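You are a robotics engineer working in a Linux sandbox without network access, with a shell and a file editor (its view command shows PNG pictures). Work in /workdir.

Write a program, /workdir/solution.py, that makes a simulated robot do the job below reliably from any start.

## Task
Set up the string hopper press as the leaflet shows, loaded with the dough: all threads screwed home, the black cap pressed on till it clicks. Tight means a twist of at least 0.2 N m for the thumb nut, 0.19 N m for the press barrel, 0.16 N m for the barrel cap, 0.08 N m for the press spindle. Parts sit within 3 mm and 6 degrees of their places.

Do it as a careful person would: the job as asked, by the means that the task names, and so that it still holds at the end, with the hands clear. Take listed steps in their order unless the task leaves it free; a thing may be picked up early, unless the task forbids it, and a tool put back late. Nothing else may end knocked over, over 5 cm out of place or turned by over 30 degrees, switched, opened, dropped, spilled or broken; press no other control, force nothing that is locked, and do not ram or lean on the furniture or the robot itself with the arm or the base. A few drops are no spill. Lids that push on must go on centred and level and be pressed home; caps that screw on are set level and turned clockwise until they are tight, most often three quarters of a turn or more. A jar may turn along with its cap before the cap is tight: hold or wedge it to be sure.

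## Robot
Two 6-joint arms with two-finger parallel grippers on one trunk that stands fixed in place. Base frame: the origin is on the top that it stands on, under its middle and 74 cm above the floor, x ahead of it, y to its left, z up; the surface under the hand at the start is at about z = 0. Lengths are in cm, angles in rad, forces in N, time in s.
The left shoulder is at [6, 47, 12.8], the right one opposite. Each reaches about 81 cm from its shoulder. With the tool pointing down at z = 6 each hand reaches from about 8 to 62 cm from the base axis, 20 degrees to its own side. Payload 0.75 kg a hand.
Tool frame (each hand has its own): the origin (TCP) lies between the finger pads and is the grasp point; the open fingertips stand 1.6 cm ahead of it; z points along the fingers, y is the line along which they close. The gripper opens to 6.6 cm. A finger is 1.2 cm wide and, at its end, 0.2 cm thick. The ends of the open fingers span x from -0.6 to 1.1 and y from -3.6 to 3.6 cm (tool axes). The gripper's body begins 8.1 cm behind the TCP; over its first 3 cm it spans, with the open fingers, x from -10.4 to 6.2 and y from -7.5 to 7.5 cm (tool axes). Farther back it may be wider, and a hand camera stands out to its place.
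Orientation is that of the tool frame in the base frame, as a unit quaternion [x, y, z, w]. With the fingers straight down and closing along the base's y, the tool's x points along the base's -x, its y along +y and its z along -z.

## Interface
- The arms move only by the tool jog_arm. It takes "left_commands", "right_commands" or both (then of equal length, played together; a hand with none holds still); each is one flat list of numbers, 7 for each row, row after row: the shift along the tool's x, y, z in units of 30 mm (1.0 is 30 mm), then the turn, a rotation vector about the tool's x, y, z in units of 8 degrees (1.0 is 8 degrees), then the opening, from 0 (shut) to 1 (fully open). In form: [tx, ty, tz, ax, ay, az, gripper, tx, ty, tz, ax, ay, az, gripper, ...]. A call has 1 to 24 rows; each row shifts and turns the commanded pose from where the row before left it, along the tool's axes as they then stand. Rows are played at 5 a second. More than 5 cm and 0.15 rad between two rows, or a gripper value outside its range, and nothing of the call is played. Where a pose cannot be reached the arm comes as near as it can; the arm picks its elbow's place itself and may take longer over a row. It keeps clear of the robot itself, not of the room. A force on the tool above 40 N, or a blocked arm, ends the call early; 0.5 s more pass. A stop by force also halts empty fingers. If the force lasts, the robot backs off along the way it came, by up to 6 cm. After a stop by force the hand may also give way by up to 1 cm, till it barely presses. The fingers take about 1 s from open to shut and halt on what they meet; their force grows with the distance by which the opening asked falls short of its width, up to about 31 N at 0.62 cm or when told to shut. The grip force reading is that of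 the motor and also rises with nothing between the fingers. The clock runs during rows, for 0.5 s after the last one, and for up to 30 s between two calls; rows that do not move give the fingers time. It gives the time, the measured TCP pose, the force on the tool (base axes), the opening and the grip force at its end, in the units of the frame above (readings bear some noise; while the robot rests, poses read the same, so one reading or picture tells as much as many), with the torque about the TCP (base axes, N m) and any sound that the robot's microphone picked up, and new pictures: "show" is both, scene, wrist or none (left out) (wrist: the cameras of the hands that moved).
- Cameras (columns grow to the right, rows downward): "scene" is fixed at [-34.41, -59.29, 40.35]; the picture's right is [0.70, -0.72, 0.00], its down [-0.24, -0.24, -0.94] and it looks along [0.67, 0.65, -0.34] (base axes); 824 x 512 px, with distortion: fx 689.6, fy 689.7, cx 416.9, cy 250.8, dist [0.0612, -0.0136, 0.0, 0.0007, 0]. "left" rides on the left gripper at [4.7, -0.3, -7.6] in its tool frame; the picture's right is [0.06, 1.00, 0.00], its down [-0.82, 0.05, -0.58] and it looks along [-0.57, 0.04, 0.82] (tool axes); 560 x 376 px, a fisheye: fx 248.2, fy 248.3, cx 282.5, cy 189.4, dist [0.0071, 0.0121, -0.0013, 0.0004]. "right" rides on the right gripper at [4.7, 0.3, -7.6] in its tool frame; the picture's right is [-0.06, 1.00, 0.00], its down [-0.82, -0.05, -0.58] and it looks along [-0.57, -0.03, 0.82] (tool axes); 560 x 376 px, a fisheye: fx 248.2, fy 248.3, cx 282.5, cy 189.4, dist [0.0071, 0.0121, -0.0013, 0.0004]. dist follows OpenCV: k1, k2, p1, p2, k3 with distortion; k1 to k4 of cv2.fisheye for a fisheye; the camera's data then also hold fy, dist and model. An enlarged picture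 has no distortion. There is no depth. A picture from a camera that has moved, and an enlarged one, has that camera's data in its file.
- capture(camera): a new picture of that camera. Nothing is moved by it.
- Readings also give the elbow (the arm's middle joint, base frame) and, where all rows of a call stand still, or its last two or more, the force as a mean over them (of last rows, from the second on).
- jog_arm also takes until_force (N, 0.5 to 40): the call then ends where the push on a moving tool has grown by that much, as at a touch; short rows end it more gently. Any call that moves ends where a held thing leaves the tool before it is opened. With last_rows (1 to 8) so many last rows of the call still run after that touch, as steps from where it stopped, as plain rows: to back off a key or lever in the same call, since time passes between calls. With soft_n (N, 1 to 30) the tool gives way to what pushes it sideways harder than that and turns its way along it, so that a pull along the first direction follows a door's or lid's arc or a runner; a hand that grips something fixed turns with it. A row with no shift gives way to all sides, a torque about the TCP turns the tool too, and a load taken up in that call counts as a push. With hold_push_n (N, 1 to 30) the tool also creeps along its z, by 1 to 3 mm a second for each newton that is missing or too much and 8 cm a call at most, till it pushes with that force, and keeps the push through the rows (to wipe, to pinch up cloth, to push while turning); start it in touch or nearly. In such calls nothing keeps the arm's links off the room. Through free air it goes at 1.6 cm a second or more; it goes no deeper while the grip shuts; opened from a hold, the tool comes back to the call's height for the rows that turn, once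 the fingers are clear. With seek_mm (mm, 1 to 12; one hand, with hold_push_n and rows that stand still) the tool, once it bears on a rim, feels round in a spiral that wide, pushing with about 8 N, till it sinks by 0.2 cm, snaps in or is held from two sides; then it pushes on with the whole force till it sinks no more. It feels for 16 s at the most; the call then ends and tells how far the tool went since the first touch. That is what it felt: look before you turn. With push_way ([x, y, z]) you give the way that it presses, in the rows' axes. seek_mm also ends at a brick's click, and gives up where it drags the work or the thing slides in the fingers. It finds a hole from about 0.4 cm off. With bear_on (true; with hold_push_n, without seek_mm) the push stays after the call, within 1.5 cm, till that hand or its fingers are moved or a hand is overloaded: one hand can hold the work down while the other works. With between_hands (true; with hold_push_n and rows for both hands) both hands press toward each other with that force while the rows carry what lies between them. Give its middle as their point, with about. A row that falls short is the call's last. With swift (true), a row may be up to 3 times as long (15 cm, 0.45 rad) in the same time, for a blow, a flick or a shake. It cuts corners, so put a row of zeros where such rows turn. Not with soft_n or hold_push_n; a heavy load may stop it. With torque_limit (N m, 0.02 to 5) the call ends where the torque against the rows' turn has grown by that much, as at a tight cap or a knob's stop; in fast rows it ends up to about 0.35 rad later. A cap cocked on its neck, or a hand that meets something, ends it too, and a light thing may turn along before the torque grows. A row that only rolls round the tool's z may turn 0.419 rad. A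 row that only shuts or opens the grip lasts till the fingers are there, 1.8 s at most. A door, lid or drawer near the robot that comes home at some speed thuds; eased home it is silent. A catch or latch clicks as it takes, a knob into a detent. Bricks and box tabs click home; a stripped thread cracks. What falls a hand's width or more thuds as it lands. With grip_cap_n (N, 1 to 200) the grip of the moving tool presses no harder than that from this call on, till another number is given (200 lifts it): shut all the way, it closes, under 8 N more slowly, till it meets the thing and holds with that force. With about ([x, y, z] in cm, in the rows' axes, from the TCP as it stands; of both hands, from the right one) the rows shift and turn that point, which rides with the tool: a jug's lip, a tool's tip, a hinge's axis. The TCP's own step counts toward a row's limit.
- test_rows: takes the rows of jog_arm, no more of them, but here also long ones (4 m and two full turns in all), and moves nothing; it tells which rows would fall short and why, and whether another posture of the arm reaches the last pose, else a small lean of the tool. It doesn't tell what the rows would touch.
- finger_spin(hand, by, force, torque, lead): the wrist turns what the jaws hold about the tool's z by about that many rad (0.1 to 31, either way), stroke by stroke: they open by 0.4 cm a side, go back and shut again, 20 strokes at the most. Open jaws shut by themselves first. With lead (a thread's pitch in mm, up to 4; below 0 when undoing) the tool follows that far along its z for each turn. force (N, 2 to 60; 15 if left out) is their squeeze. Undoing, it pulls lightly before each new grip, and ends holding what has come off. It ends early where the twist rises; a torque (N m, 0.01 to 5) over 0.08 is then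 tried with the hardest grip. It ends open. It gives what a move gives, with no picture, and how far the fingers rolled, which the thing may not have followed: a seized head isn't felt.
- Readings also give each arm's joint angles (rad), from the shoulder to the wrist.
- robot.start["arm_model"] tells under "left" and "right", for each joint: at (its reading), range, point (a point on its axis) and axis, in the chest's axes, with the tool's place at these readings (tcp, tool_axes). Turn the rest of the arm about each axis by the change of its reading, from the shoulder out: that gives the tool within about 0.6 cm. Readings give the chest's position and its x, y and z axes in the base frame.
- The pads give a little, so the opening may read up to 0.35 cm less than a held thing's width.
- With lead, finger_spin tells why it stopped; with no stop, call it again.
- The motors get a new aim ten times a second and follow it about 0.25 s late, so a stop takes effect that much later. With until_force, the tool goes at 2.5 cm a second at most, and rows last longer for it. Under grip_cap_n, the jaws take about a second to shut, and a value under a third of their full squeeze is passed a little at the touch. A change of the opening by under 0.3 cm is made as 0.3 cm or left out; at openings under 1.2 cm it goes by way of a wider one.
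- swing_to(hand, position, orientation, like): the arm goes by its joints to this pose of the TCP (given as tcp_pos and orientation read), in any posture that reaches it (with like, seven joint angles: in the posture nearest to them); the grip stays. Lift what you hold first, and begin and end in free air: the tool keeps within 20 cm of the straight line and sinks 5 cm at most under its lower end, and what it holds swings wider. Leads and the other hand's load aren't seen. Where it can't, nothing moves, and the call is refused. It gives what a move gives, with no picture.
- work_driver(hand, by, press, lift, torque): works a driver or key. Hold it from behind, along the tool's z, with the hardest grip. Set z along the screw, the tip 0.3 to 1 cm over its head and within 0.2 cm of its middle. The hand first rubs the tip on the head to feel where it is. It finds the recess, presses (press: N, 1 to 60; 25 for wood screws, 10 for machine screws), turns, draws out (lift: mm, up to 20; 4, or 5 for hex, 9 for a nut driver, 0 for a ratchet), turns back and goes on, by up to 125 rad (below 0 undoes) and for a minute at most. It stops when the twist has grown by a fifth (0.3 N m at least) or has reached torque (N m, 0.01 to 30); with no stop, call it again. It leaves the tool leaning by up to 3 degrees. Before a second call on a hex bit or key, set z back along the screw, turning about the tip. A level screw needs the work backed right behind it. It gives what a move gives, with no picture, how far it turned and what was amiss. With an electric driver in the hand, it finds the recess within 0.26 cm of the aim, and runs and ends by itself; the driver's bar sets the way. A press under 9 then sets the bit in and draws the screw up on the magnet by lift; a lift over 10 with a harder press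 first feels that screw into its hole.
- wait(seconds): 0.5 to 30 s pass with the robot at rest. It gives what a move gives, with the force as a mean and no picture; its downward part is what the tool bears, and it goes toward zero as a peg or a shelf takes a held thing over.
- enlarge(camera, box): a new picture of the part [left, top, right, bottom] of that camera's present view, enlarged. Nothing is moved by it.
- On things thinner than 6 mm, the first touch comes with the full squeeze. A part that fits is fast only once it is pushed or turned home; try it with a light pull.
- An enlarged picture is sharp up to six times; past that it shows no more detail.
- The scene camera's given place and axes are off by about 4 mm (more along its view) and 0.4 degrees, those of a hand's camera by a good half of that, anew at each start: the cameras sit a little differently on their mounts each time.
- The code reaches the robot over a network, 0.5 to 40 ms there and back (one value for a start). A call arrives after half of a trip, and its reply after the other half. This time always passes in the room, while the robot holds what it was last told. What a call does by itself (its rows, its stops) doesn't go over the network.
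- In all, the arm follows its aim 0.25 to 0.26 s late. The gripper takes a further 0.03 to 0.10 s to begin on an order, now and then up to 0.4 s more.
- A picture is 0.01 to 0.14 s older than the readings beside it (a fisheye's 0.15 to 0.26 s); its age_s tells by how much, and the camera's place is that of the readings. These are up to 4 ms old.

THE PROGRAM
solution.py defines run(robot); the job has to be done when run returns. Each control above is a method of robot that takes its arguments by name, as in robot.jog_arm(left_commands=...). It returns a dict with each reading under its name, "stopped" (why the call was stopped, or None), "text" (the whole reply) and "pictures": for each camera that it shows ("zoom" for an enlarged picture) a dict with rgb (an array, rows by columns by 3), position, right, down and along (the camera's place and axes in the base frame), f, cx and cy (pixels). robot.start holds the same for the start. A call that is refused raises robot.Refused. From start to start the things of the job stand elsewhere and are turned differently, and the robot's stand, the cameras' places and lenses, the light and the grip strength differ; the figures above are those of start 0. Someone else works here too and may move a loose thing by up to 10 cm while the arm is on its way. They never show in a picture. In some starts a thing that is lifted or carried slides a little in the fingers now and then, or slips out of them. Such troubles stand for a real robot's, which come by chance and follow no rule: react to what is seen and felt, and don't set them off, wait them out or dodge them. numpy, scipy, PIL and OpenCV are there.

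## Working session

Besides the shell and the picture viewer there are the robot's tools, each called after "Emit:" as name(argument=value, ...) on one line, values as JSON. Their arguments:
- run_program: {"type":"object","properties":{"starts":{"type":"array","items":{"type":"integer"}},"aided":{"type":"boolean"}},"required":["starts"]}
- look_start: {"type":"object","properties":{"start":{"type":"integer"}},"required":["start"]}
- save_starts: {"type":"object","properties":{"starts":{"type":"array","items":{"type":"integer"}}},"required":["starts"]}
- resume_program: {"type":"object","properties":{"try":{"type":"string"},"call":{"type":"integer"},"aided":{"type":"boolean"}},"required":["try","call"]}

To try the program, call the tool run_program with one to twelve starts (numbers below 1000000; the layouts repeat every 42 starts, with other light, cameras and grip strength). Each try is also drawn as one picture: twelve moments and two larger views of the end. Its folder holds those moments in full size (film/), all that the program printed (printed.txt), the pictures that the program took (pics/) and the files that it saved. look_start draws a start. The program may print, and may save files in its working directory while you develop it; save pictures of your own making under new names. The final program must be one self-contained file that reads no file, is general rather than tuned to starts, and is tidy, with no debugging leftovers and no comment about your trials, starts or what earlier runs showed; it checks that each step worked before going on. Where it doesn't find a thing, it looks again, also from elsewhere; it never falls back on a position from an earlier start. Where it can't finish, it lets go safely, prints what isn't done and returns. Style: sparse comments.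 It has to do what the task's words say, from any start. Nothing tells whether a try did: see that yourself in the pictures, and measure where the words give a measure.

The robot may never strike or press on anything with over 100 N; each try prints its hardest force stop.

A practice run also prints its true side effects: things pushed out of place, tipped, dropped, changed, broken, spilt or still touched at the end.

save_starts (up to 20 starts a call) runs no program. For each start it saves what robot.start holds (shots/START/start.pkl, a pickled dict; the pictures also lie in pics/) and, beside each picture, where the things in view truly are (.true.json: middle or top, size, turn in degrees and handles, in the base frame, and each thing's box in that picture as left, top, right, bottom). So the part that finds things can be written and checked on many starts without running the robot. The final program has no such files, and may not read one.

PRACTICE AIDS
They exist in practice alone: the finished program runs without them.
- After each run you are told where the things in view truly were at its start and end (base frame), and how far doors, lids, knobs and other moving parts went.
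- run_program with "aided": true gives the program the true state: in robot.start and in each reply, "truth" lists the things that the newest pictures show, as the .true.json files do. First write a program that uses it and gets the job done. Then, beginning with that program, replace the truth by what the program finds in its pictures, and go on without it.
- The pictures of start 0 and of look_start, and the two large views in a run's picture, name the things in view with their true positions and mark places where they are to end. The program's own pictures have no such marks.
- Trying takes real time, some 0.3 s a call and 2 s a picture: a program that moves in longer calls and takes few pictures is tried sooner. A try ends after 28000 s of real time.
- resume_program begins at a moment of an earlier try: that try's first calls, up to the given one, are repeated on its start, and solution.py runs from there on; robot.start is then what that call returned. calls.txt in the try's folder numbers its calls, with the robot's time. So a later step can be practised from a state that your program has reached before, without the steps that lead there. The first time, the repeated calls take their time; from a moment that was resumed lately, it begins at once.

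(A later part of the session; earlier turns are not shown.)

```bash
cd /workdir && ls -la . src dev runs && wc -l src/*.py dev/*.py
```

```text
.:
total 52
drwxr-xr-x  9 agent agent 4096 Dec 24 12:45 .
drwxr-xr-x 22 root  root  4096 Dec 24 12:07 ..
drwxr-xr-x  2 agent agent 4096 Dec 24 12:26 __pycache__
-rw-r--r--  1 agent agent  364 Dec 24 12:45 build.py
drwxr-xr-x  3 agent agent 4096 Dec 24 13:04 dev
drwxr-xr-x  2 agent agent 4096 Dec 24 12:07 pics
drwxr-xr-x 23 agent agent 4096 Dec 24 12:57 runs
drwxr-xr-x 22 agent agent 4096 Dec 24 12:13 shots
-rw-r--r--  1 agent agent 3041 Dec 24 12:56 solution.py
drwxr-xr-x  2 agent agent 4096 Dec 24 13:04 src
drwxr-xr-x  3 agent agent 4096 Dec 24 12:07 start0
-rw-r--r--  1 agent agent  713 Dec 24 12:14 tools_list.py

dev:
total 36
drwxr-xr-x 3 agent agent 4096 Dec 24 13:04 .
drwxr-xr-x 9 agent agent 4096 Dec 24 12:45 ..
drwxr-xr-x 2 agent agent 4096 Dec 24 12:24 __pycache__
-rw-r--r-- 1 agent agent 2213 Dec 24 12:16 basic.py
-rw-r--r-- 1 agent agent 2699 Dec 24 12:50 bundle.py
-rw-r--r-- 1 agent agent 1086 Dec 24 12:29 data.py
-rw-r--r-- 1 agent agent  258 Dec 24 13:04 fake.py
-rw-r--r-- 1 agent agent 3102 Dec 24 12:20 geo.py
-rw-r--r-- 1 agent agent 1771 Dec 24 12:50 lib.py

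runs:
total 92
drwxr-xr-x 23 agent agent 4096 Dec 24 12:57 .
drwxr-xr-x  9 agent agent 4096 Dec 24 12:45 ..
drwxr-xr-x  4 agent agent 4096 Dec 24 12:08 001_start0
drwxr-xr-x  4 agent agent 4096 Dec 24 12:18 003_start0
drwxr-xr-x  4 agent agent 4096 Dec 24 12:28 005_start1
drwxr-xr-x  4 agent agent 4096 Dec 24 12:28 005_start14
drwxr-xr-x  4 agent agent 4096 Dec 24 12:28 005_start19
drwxr-xr-x  4 agent agent 4096 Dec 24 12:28 005_start4
drwxr-xr-x  4 agent agent 4096 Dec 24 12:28 005_start7
drwxr-xr-x  4 agent agent 4096 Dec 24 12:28 005_start8
drwxr-xr-x  4 agent agent 4096 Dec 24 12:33 006_start3
drwxr-xr-x  4 agent agent 4096 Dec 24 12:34 007_start3
drwxr-xr-x  4 agent agent 4096 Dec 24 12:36 008_start16
drwxr-xr-x  4 agent agent 4096 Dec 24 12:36 008_start17
drwxr-xr-x  4 agent agent 4096 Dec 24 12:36 008_start5
drwxr-xr-x  4 agent agent 4096 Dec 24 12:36 008_start8
drwxr-xr-x  4 agent agent 4096 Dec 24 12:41 009_start0
drwxr-xr-x  4 agent agent 4096 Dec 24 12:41 009_start19
drwxr-xr-x  4 agent agent 4096 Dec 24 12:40 009_start8
drwxr-xr-x  4 agent agent 4096 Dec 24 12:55 010_start0
drwxr-xr-x  4 agent agent 4096 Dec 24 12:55 010_start5
drwxr-xr-x  4 agent agent 4096 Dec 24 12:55 010_start8
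drwxr-xr-x  4 agent agent 4096 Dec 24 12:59 011_start8

src:
total 64
drwxr-xr-x 2 agent agent  4096 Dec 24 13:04 .
drwxr-xr-x 9 agent agent  4096 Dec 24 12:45 ..
-rw-r--r-- 1 agent agent  2040 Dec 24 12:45 a_geometry.py
-rw-r--r-- 1 agent agent  8914 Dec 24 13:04 b_solids.py
-rw-r--r-- 1 agent agent  3148 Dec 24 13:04 c_parts.py
-rw-r--r-- 1 agent agent 10359 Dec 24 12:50 d_view.py
-rw-r--r-- 1 agent agent 11322 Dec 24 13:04 e_arm.py
-rw-r--r-- 1 agent agent  8652 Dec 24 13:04 f_room.py
   94 src/a_geometry.py
  178 src/b_solids.py
   56 src/c_parts.py
  198 src/d_view.py
  223 src/e_arm.py
  178 src/f_room.py
   43 dev/basic.py
   47 dev/bundle.py
   22 dev/data.py
    6 dev/fake.py
   65 dev/geo.py
   28 dev/lib.py
 1138 total
```

```bash
cd /workdir && cat src/a_geometry.py src/b_solids.py src/c_parts.py
```

```text
"""Assembles the string hopper press with two arms, guided by the hand cameras."""
import os

os.environ.setdefault("OPENBLAS_NUM_THREADS", "1")

import cv2
import numpy as np
from scipy.spatial.transform import Rotation

cv2.setNumThreads(1)
X, Y, Z = np.eye(3)
DEG = np.pi / 180
norm = np.linalg.norm


def unit(v):
    v = np.asarray(v, float)
    return v / (norm(v, axis=-1, keepdims=True) + 1e-12)


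def cross(a, b):
    a, b = np.asarray(a), np.asarray(b)
    return a[..., [1, 2, 0]] * b[..., [2, 0, 1]] - a[..., [2, 0, 1]] * b[..., [1, 2, 0]]


def turn(vector):
    return cv2.Rodrigues(np.array(vector, float))[0]


def turn_vector(R):
    return Rotation.from_matrix(R[:3, :3]).as_rotvec()


def frame(R=None, p=None):
    M = np.eye(4)
    if R is not None:
        M[:3, :3] = R
    if p is not None:
        M[:3, 3] = p
    return M


def shift(x=0.0, y=0.0, z=0.0):
    return frame(p=(x, y, z))


def spin(angle, axis=Z):
    return frame(turn(axis * angle))


def inverse(M):
    return frame(M[:3, :3].T, -M[:3, :3].T @ M[:3, 3])


def carry(M, points):
    return np.asarray(points, float) @ M[:3, :3].T + M[:3, 3]


def moved(M, by):
    return frame(M[:3, :3], M[:3, 3] + by)


def orthonormal(R):
    u, _, v = np.linalg.svd(R)
    return u @ v


def angle_between(a, b):
    return float(np.arctan2(norm(cross(a, b)), np.dot(a, b)))


def swing(a, b):
    """The shortest rotation that takes direction a to direction b."""
    axis = cross(a, b)
    if norm(axis) < 1e-9:
        axis = cross(a, X if abs(a[0]) < 0.9 else Y)
    return turn(unit(axis) * angle_between(a, b))


def heading(angle):
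    return np.array([np.cos(angle), np.sin(angle), 0.0])


def wrap(angle, period=2 * np.pi):
    return (angle + period / 2) % period - period / 2


def difference(A, B):
    """Shift and turn, in the outer axes, that lead from frame B to frame A."""
    return np.r_[A[:3, 3] - B[:3, 3], turn_vector(A[:3, :3] @ B[:3, :3].T)]


def stepped(M, step):
    return frame(turn(step[3:]) @ M[:3, :3], M[:3, 3] + step[:3])


# ---------------------------------------------------------------- solids

class Lathe:
    """A solid of revolution about z; its outline runs anticlockwise in (r, z)."""

    def __init__(self, outline, faint=()):
        self.v = np.array(outline, float)
        self.d = np.roll(self.v, -1, 0) - self.v
        self.length = norm(self.d, axis=1)
        self.n = self.d[:, ::-1] * [1, -1] / self.length[:, None]
        before = np.roll(self.n, 1, 0)
        self.bend = np.arctan2(before[:, 0] * self.n[:, 1] - before[:, 1] * self.n[:, 0],
                               (before * self.n).sum(1))
        self.sharp = abs(self.bend) > 0.42
        self.sharp[list(faint)] = False
        self.face = self.v[:, 0] + self.d[:, 0] / 2 > 1e-6
        self.low = np.array([-self.v[:, 0].max()] * 2 + [self.v[:, 1].min()])
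        self.high = np.array([self.v[:, 0].max()] * 2 + [self.v[:, 1].max()])

    def edges(self, eye, step):
        """Creases and outlines seen from the eye: points, tangents, outward normals, tags."""
        r, z = self.v.T
        count = np.where(r > 0, np.maximum(8, 2 * np.pi * r / step), 0).astype(int)
        i = np.repeat(np.arange(len(r)), count)
        a = (np.arange(len(i)) - (np.cumsum(count) - count)[i] + 0.37 * i) / count[i] * 2 * np.pi
        c, s = np.cos(a), np.sin(a)
        sight = np.c_[eye[0] * c + eye[1] * s - r[i], eye[2] - z[i]]
        f0, f1 = (sight * self.n[i - 1]).sum(1) > 0, (sight * self.n[i]).sum(1) > 0
        keep = (self.sharp[i] & f0 & f1) | ((self.bend[i] > 0) & (f0 != f1))
        i, c, s = i[keep], c[keep], s[keep]
        n = unit(self.n[i - 1] + self.n[i])
        rims = (np.c_[r[i] * c, r[i] * s, z[i]], np.c_[-s, c, 0 * c],
                np.c_[n[:, 0] * c, n[:, 0] * s, n[:, 1]], i + 0.0)
        cosine = ((self.n * self.v).sum(1) - self.n[:, 1] * eye[2]) / (self.n[:, 0] * np.hypot(*eye[:2]) + 1e-9)
        count = np.where(self.face & (abs(cosine) < 1) & (self.n[:, 0] > 0), self.length / step + 0.5, 0).astype(int)
        i = np.repeat(np.arange(len(r)), count)
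        u = np.tile((np.arange(len(i)) - (np.cumsum(count) - count)[i] + 0.5) / count[i], 2)
        a = np.arctan2(eye[1], eye[0]) + np.r_[np.arccos(cosine[i]), -np.arccos(cosine[i])]
        i, c, s = np.tile(i, 2), np.cos(a), np.sin(a)
        p, d, n = self.v[i] + u[:, None] * self.d[i], self.d[i] / self.length[i, None], self.n[i]
        sides = [np.c_[w[:, 0] * c, w[:, 0] * s, w[:, 1]] for w in (p, d, n)] + [i + u]
        return [np.concatenate(pair) for pair in zip(rims, sides)]

    def first_hit(self, eye, rays):
        v, d, (nr, nz) = self.v[self.face], self.d[self.face], self.n[self.face].T
        c = nr * v[:, 0] + nz * (v[:, 1] - eye[2])
        flat, mixed, own = (rays[:, :2] ** 2).sum(1)[:, None], (rays[:, :2] @ eye[:2])[:, None], eye[:2] @ eye[:2]
        up = rays[:, 2:]
        A, B, C = nr ** 2 * flat - (nz * up) ** 2 + 1e-12, nr ** 2 * mixed + nz * up * c, nr ** 2 * own - c ** 2
        root = np.sqrt(np.maximum(B * B - A * C, 0))
        best = np.inf
        for t in ((-B - root) / A, (-B + root) / A):
            r = np.sqrt(np.maximum(own + t * (2 * mixed + t * flat), 0)) - v[:, 0]
            z = eye[2] + t * up - v[:, 1]
            along = (r * d[:, 0] + z * d[:, 1]) / (d ** 2).sum(1)
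            good = (t > 0) & (along >= 0) & (along <= 1) & (abs(r * nr + z * nz) < 1e-4)
            best = np.minimum(best, np.where(good, t, np.inf).min(1))
        return best

    def distance(self, points):
        q = np.c_[np.hypot(points[:, 0], points[:, 1]), points[:, 2]][:, None] - self.v
        u = np.clip((q * self.d).sum(2) / self.length ** 2, 0, 1)
        gap = norm(q - u[..., None] * self.d, axis=2)[:, self.face].min(1)
        z = q[..., 1]
        crossed = ((z > 0) != (z > self.d[:, 1])) & (q[..., 0] < z * self.d[:, 0] / (self.d[:, 1] + 1e-12))
        return np.where(crossed.sum(1) % 2, -gap, gap)


def slab(eye, rays, low, high):
    a, b = (low - eye) / (rays + 1e-12), (high - eye) / (rays + 1e-12)
    near, far = np.minimum(a, b).max(1), np.maximum(a, b).min(1)
    return np.where((near < far) & (far > 0), near, np.inf)


class Block:
    def __init__(self, low, high, drawn=True):
        self.low, self.high, self.drawn = np.array(low, float), np.array(high, float), drawn

    def edges(self, eye, step):
        found = [[np.zeros((0, 3))] * 3 + [np.zeros(0)]]
        ends = self.low, self.high
        for k in range(3 * self.drawn):
            i, j = (k + 1) % 3, (k + 2) % 3
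            count = max(1, int((self.high[k] - self.low[k]) / step))
            for a, b in ((0, 0), (0, 1), (1, 0), (1, 1)):
                if (eye[i] - ends[a][i]) * (a - 0.5) > 0 or (eye[j] - ends[b][j]) * (b - 0.5) > 0:
                    p, t, n = np.zeros((3, count, 3))
                    p[:, k] = self.low[k] + (np.arange(count) + 0.5) / count * (self.high[k] - self.low[k])
                    p[:, i], p[:, j], t[:, k], n[:, i], n[:, j] = ends[a][i], ends[b][j], 1, a - 0.5, b - 0.5
                    found.append([p, t, n, np.zeros(count)])
        return [np.concatenate(column) for column in zip(*found)]

    def first_hit(self, eye, rays):
        return slab(eye, rays, self.low, self.high)

    def distance(self, points):
        out = np.maximum(self.low - points, points - self.high)
        return norm(np.maximum(out, 0), axis=1) + np.minimum(out.max(1), 0)


class Figure:
    """A closed line drawn on a level face."""

    def __init__(self, corners, z):
        self.corners = np.c_[corners, np.full(len(corners), z)]
        self.low, self.high = self.corners.min(0), self.corners.max(0)

    def edges(self, eye, step):
        d = np.roll(self.corners, -1, 0) - self.corners
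        ends = np.cumsum(norm(d, axis=1))
        count = max(8, int(ends[-1] / step))
        s = (np.arange(count) + 0.5) / count * ends[-1]
        i = np.searchsorted(ends, s)
        t = unit(d[i])
        return [self.corners[i] + d[i] - t * (ends[i] - s)[:, None], t, np.tile(Z, (count, 1)), np.zeros(count)]

    def first_hit(self, eye, rays):
        return np.full(len(rays), np.inf)

    def distance(self, points):
        return np.full(len(points), np.inf)


CORNERS = np.indices((2, 2, 2)).reshape(3, -1).T
COLOURS = [None, "brass", "steel", "white", "red", "black"]


class Shape:
    """Several solids, each in a frame of its own."""

    def __init__(self, *pieces, colour=None):
        self.pieces = [(p, np.eye(4), colour) if not isinstance(p, tuple) else (*p, colour)[:3] for p in pieces]
        corners = np.array([carry(M, np.where(CORNERS, solid.high, solid.low)) for solid, M, _ in self.pieces])
        self.boxes = np.stack([corners.min(1), corners.max(1)], 1)
        self.low, self.high = corners.min((0, 1)), corners.max((0, 1))
        self.corners = np.where(CORNERS, self.high, self.low)
        self.middle, self.radius = (self.low + self.high) / 2, norm(self.high - self.low) / 2

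    def placed(self, M):
        return Shape(*[(solid, M @ own, colour) for solid, own, colour in self.pieces])

    def __add__(self, other):
        return Shape(*self.pieces, *other.pieces)

    def first_hit(self, eye, rays):
        best = np.full(len(rays), np.inf)
        for solid, M, _ in self.pieces:
            o, d = (eye - M[:3, 3]) @ M[:3, :3], rays @ M[:3, :3]
            near = np.flatnonzero(slab(o, d, solid.low - 0.01, solid.high + 0.01) < best)
            if len(near):
                best[near] = np.minimum(best[near], solid.first_hit(o, d[near]))
        return best

    def edges(self, eye, step):
        found = []
        for k, (solid, M, colour) in enumerate(self.pieces):
            p, t, n, tag = solid.edges((eye - M[:3, 3]) @ M[:3, :3], step)
            found.append([carry(M, p), t @ M[:3, :3].T, n @ M[:3, :3].T, tag + 100 * k,
                          np.full(len(p), COLOURS.index(colour))])
        p, t, n, tag, colour = [np.concatenate(column) for column in zip(*found)]
        behind = self.first_hit(eye, p + 0.02 * n - eye)
        t *= np.where((cross(p - eye, t) * n).sum(1) > 0, 1, -1)[:, None]
        seen = behind > 1
        return p[seen], t[seen], np.where(np.isinf(behind), colour, 0)[seen], tag[seen]

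    def distance(self, points, within=3.0):
        best = np.full(len(points), within, float)
        low, high = points - best[:, None], points + best[:, None]
        close = ((self.boxes[:, 0] < high.max(0)) & (self.boxes[:, 1] > low.min(0))).all(1)
        for k in np.flatnonzero(close):
            (solid, M, _), box = self.pieces[k], self.boxes[k]
            near = np.flatnonzero((low[:, 2] < box[1, 2]) & (high[:, 0] > box[0, 0]) & (low[:, 0] < box[1, 0])
                                  & (high[:, 1] > box[0, 1]) & (low[:, 1] < box[1, 1]))
            if len(near):
                best[near] = np.minimum(best[near], solid.distance((points[near] - M[:3, 3]) @ M[:3, :3]))
        return best


# ---------------------------------------------------------------- the kit (cm)

PLATE, POST_TOP, STUD_TOP, POST_SPAN = 2.2, 7.0, 9.0, 7.2
AXIS = shift(0, 2.9, 0)
POSTS = [AXIS @ shift(side * POST_SPAN) for side in (-1, 1)]
NESTS = {name: shift(x, -5.7, PLATE) for name, x in (("star disc", -6.6), ("ribbon disc", 0), ("noodle disc", 6.6))}


def ring(r):
    return Lathe([(r, 0), (r + 0.335, 0), (r + 0.335, 0.275), (r + 0.29, 0.275), (r, 0.03)], faint=range(5))


POST = Lathe([(0, PLATE), (1.29, PLATE), (1.29, 2.5), (0.79, 2.78), (0.79, POST_TOP), (0.36, POST_TOP),
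              (0.36, 8.9), (0.3, STUD_TOP), (0, STUD_TOP)], faint=(2, 5, 6))
FITTINGS = ([(ring(2.115), M) for M in NESTS.values()] + [(ring(3.718), AXIS @ shift(z=PLATE))]
            + [(POST, M) for M in POSTS])
BASE = Shape(*FITTINGS, colour="brass")
PLATE_SOLID = Shape(Block((-10.5, -9.4, 0), (10.5, 9.4, PLATE)))


def circle(r, at=(0, 0), count=24):
    a = np.arange(count) * 2 * np.pi / count
    return np.c_[np.cos(a), np.sin(a)] * r + at


def square(half):
    return half * np.array([(1, 1), (-1, 1), (-1, -1), (1, -1)])


CUP = Lathe([(0, 0), (2.0, 0), (2.0, 1.1), (1.8, 1.1), (1.8, 0.2), (0, 0.2)])
SHAPES = {
    "disc": Shape(CUP, colour="brass"),
    "steel disc": Shape(CUP, colour="steel"),
    "saucer": Shape(Lathe([(0, 0), (3.2, 0), (4.6, 2.0), (4.5, 2.0), (3.15, 0.1), (0, 0.1)]), colour="steel"),
    "bridge": Shape(Block((-8.8, -2.8, 0), (8.8, 2.8, 0.5)),
                    Lathe([(2.05, 0.5), (2.48, 0.5), (2.48, 1.4), (2.2, 1.4), (2.05, 1.25)]),
                    *[Figure(circle(0.45, (x, 0)), 0.5) for x in (-POST_SPAN, POST_SPAN)], colour="brass"),
    "nut": Shape(Lathe([(0.42, 0), (0.8, 0), (0.8, 0.6), (1.38, 0.6), (1.38, 1.8), (0.42, 1.8)]), colour="brass"),
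    "dough": Shape(Lathe([(0, 0), (1.35, 0), (1.6, 0.12), (1.7, 0.45), (1.7, 4.35), (1.6, 4.68), (1.35, 4.8), (0, 4.8)],
                         faint=range(8)), colour="white"),
    "barrel": Shape(Lathe([(2.6, 0), (2.85, 0), (2.85, 1.2), (2.4, 1.45), (2.4, 8.5), (2.2, 8.5), (2.06, 8.35),
                           (2.06, 1.0), (2.5, 1.0), (2.5, 0.12)]), colour="brass"),
    "piston": Shape(Lathe([(0, 0), (2.0, 0), (2.0, 1.2), (0.7, 1.2), (0.7, 2.8), (0, 2.8)]), colour="brass"),
    "cap": Shape(Lathe([(2.45, 0), (2.85, 0), (2.85, 1.65), (1.3, 1.65), (1.3, 3.3), (0.92, 3.3), (0.73, 3.1),
                        (0.73, 1.1), (2.45, 1.1)]), colour="brass"),
    "spindle": Shape(Lathe([(0, 0), (0.48, 0), (0.66, 0.2), (0.66, 4.3), (1.38, 4.3), (1.38, 5.7), (0, 5.7)]),
                     Block((-0.5, -0.5, 5.7), (0.5, 0.5, 7.3)),
                     Lathe([(0, 7.3), (0.33, 7.3), (0.33, 8.15), (0.2, 8.3), (0, 8.3)]), colour="brass"),
    "wheel": Shape(Lathe(circle(0.55, (3.55, 0.55), 16)), Lathe([(0, 0), (1.3, 0), (1.3, 1.6), (0, 1.6)]),
                   Block((-3.1, -0.3, 0.3), (3.1, 0.3, 0.8)), Block((-0.3, -3.1, 0.3), (0.3, 3.1, 0.8)),
                   Figure(square(0.535), 1.6), colour="red"),
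    "black cap": Shape(Lathe([(0.36, 0), (1.0, 0), (1.0, 1.3), (0.7, 1.6), (0, 1.6), (0, 1.1), (0.36, 1.1)]),
                       colour="black"),
}
```

```bash
cd /workdir && cat src/d_view.py
```

```text
# ---------------------------------------------------------------- pictures

class View:
    """One picture; `pose` is the camera's frame in the base frame."""

    def __init__(self, picture):
        self.rgb = picture["rgb"]
        self.pose = frame(orthonormal(np.array([picture[k] for k in ("right", "down", "along")]).T),
                          picture["position"])
        self.f = np.array([picture["f"], picture.get("fy", picture["f"])])
        self.centre = np.array([picture["cx"], picture["cy"]])
        self.fisheye = np.array(picture["dist"][:4]) if picture.get("model") == "fisheye" else None
        self.size = np.array(self.rgb.shape[1::-1])
        self.free = np.ones(self.rgb.shape[:2], np.uint8)
        self.tensors = {}

    def bulge(self, angle):
        return 1 + np.polyval(np.r_[self.fisheye[::-1], 0], angle ** 2)

    def pixels(self, points):
        """Points in the camera's axes to pixels."""
        if self.fisheye is None:
            return points[..., :2] / np.maximum(points[..., 2:], 1e-3) * self.f + self.centre
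        r = norm(points[..., :2], axis=-1, keepdims=True) + 1e-9
        angle = np.arctan2(r, points[..., 2:])
        return points[..., :2] / r * angle * self.bulge(angle) * self.f + self.centre

    def rays(self, pixels):
        flat = (np.asarray(pixels, float) - self.centre) / self.f
        if self.fisheye is None:
            return unit(np.concatenate([flat, np.ones_like(flat[..., :1])], -1))
        angle = r = norm(flat, axis=-1, keepdims=True) + 1e-9
        for _ in range(6):
            angle = r / self.bulge(angle)
        return np.concatenate([flat / r * np.sin(angle), np.cos(angle)], -1)

    def project(self, points):
        return self.pixels(carry(inverse(self.pose), points))

    def ground(self, pixels, z):
        rays, eye = self.rays(pixels) @ self.pose[:3, :3].T, self.pose[:3, 3]
        return eye + rays * ((z - eye[2]) / np.minimum(rays[..., 2], -1e-3))[..., None]

    def shows(self, pixels, border=3):
        inside = ((pixels > border) & (pixels < self.size - 1 - border)).all(-1)
        u = np.clip(pixels, 0, self.size - 1).astype(int)
        return inside & (self.free[u[..., 1], u[..., 0]] > 0)

    def tensor(self, blur=1.0):
        """Colour structure tensor (xx, xy, yy) in units of the picture's usual grain."""
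        if blur not in self.tensors:
            r, g, b = cv2.split(cv2.GaussianBlur(np.log(self.rgb.astype(np.float32) + 14), (0, 0), blur))
            light = cv2.merge([(r + g + b) / 3, (r - b) * 0.8, (r + b) * 0.6 - g * 1.2])
            gx, gy = (cv2.Sobel(light, cv2.CV_32F, *d, scale=blur / 8) for d in ((1, 0), (0, 1)))
            J = cv2.merge([cv2.transform(m, np.ones((1, 3))) for m in (gx * gx, gx * gy, gy * gy)])
            usual = np.median((J[::4, ::4, 0] + J[::4, ::4, 2])[self.rgb[::4, ::4].max(2) > 40], overwrite_input=True)
            self.tensors[blur] = J / np.float32(np.clip(np.nan_to_num(usual) * 9, 0.012 ** 2, 0.03 ** 2))
        return self.tensors[blur]

    def tint(self, colour, blur):
        if (colour, blur) not in self.tensors:
            r, g, b = cv2.split(cv2.GaussianBlur(np.log(self.rgb.astype(np.float32) + 14), (0, 0), blur))
            self.tensors[colour, blur] = g - b + 1.5 * np.maximum(g - 5.2, 0)
        return self.tensors[colour, blur]

    def responses(self, blur, spread):
        """Edge strength across each of eight directions, thickened by `spread` pixels."""
        if (blur, spread) not in self.tensors:
            J, maps = self.tensor(blur), []
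            for a in np.arange(8) * np.pi / 8:
                c, s = np.cos(2 * a), np.sin(2 * a)
                lead = np.maximum(cv2.transform(J, np.array([[1.25 * c - 0.25, 2.5 * s, -1.25 * c - 0.25]])), 0)
                m = cv2.dilate(lead / (lead + 1), np.ones((spread, spread), np.uint8))
                m = cv2.GaussianBlur(m, (0, 0), spread / 3)
                maps.append(np.where(self.free > 0, m - 0.6 * cv2.blur(m, (8 * spread, 8 * spread)), 0))
            self.tensors[blur, spread] = np.array(maps, np.float32)
        return self.tensors[blur, spread]


def outline(view, shape, pose, spacing, others=None):
    """Visible edges of a shape: points, pixels, outward normals, and the colour inside its contour."""
    local = inverse(pose) @ view.pose
    eye = local[:3, 3]
    p, t, colour, tag = shape.edges(eye, spacing * norm(eye - shape.middle) / view.f[0])
    back = inverse(local)
    pixels = view.pixels(carry(back, p))
    along = view.pixels(carry(back, p + 0.01 * t)) - pixels
    points = carry(pose, p)
    keep = view.shows(pixels)
    if others is not None and keep.any():
        behind = others.first_hit(view.pose[:3, 3], points - view.pose[:3, 3])
        keep &= behind > 0.995
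        colour = np.where(np.isinf(behind), colour, 0)
    return points[keep], pixels[keep], unit(along[keep, ::-1] * [-1, 1]), colour[keep], tag[keep]


def peaks(view, pixels, normals, colour, reach, blur):
    """Edge peaks along each normal: their offsets in pixels and their strengths from 0 to 1."""
    steps = np.arange(-reach, reach + 0.1, 0.5 * blur)
    at = (pixels[:, None] + steps[:, None] * normals[:, None]).astype(np.float32)
    J = cv2.remap(view.tensor(blur), at, None, cv2.INTER_LINEAR)
    nx, ny = normals[:, :1], normals[:, 1:]
    across = J[..., 0] * nx * nx + 2 * J[..., 1] * nx * ny + J[..., 2] * ny * ny
    lead = np.maximum(across - 5 * (J[..., 0] + J[..., 2] - across), 0)[:, 1:-1]
    e = np.sqrt(np.maximum(across, 0))
    a, b, c = e[:, :-2], e[:, 1:-1], e[:, 2:]
    top = (b > a) & (b >= c) & view.shows(at[:, 1:-1], 1)
    offsets = steps[1:-1] + 0.25 * blur * np.where(top, (a - c) / np.minimum(a - 2 * b + c, -1e-9), 0)
    strength = np.where(top, lead / (lead + 1), 0)
    for k in set(colour) - {0}:
        tint = cv2.remap(view.tint(COLOURS[k], blur), at[colour == k], None, cv2.INTER_LINEAR)
        strength[colour == k] *= np.clip(0.3 + 12 * (tint[:, :-2] - tint[:, 2:]), 0.05, 1)
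    best = np.argsort(-strength * np.exp(-0.5 * (offsets / reach) ** 2), 1)[:, :5]
    return np.take_along_axis(offsets, best, 1), np.take_along_axis(strength, best, 1)


def sensitivity(view, points, normals, about):
    """How far each edge point moves along its normal for a shift and a turn about a point."""
    local = carry(inverse(view.pose), points)
    here = view.pixels(local)
    push = np.stack([((view.pixels(local + 1e-3 * axis) - here) * normals).sum(1) for axis in (X, Y, Z)], 1)
    push = push @ view.pose[:3, :3].T * 1e3
    return np.c_[push, cross(points - about, push)]


class Fit:
    def __init__(self, pose, score=0.0, count=0, information=None):
        self.pose, self.score, self.count = pose, score, count
        self.information = np.zeros((6, 6)) if information is None else information


def belief(pose, place, angle, axes=None):
    """Information matrix for a frame known to within `place` cm and `angle` rad along its own axes."""
    R = pose[:3, :3] if axes is None else axes
    information = np.zeros((6, 6))
    information[:3, :3] = R @ np.diag(np.ones(3) / np.square(place)) @ R.T
    information[3:, 3:] = R @ np.diag(np.ones(3) / np.square(angle)) @ R.T
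    return information


def refine(views, shape, pose, prior, slack=6.0, others=None, anchor=None, spacing=5.0, finest=0.9):
    """Pulls a shape's edges onto those of the pictures, from `slack` pixels off."""
    anchor = pose if anchor is None else anchor
    sigma, result = max(slack, finest), Fit(pose)
    for last in range(2):
        while True:
            blur = 2.0 if sigma > 4.5 else 1.0
            found = []
            for view in views:
                points, pixels, normals, colour, _ = outline(view, shape, pose, spacing, others)
                if len(points):
                    found.append((sensitivity(view, points, normals, pose[:3, 3]),
                                  *peaks(view, pixels, normals, colour, 2.5 * sigma + 2, blur)))
            if sum(len(f[0]) for f in found) < 12:
                return Fit(pose)
            J, offsets, strength = [np.concatenate(column) for column in zip(*found)]
            step, off = np.zeros(6), difference(pose, anchor)
            trust = min(0.25, 60 / len(J)) / sigma ** 2
            for _ in range(6):
                miss = offsets - (J @ step)[:, None]
                like = strength * np.exp(-0.5 * (miss / sigma) ** 2)
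                share = like / (like.sum(1, keepdims=True) + 0.25)
                information = (J.T * share.sum(1)) @ J * trust
                step += np.linalg.solve(information + prior, J.T @ (share * miss).sum(1) * trust - prior @ (off + step))
            pose = stepped(pose, step)
            result = Fit(pose, float(like.max(1).mean()), len(J), information)
            if sigma <= finest:
                break
            sigma = max(finest, sigma * 0.6)
    return result


def search(view, shape, poses, reach, others=None, stride=3, keep=3):
    """Slides each guess over the picture by up to `reach` pixels and returns the best ones."""
    maps = view.responses(1.0 if stride < 4 else 2.0, stride + 1 - stride % 2 + 2)
    pad = int(reach) + stride
    padded = np.pad(maps, ((0, 0), (pad, pad), (pad, pad)))
    width, area = padded.shape[2], padded[0].size
    steps = np.arange(-(int(reach) // stride), int(reach) // stride + 1) * stride
    du, dv = (g.ravel() for g in np.meshgrid(steps, steps))
    found = []
    for pose in poses:
        _, pixels, normals, colour, _ = outline(view, shape, pose, 7.0, others)
        if len(pixels) < 12:
            continue
        if len(pixels) > 240:
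            some = np.linspace(0, len(pixels) - 1, 240).astype(int)
            pixels, normals = pixels[some], normals[some]
        way = np.round(np.arctan2(normals[:, 1], normals[:, 0]) / (np.pi / 8)).astype(int) % 8
        u, v = np.round(pixels + pad).astype(int).T
        score = padded.take((way * area + v * width + u)[:, None] + dv * width + du).mean(0)
        score -= 0.04 * (du ** 2 + dv ** 2) / max(reach, 1) ** 2
        k, middle = score.argmax(), pixels.mean(0)
        slide = view.pose @ frame(swing(view.rays(middle), view.rays(middle + [du[k], dv[k]]))) @ inverse(view.pose)
        found.append(Fit(slide @ pose, float(score[k]), len(pixels)))
    return sorted(found, key=lambda f: -f.score)[:keep]
```

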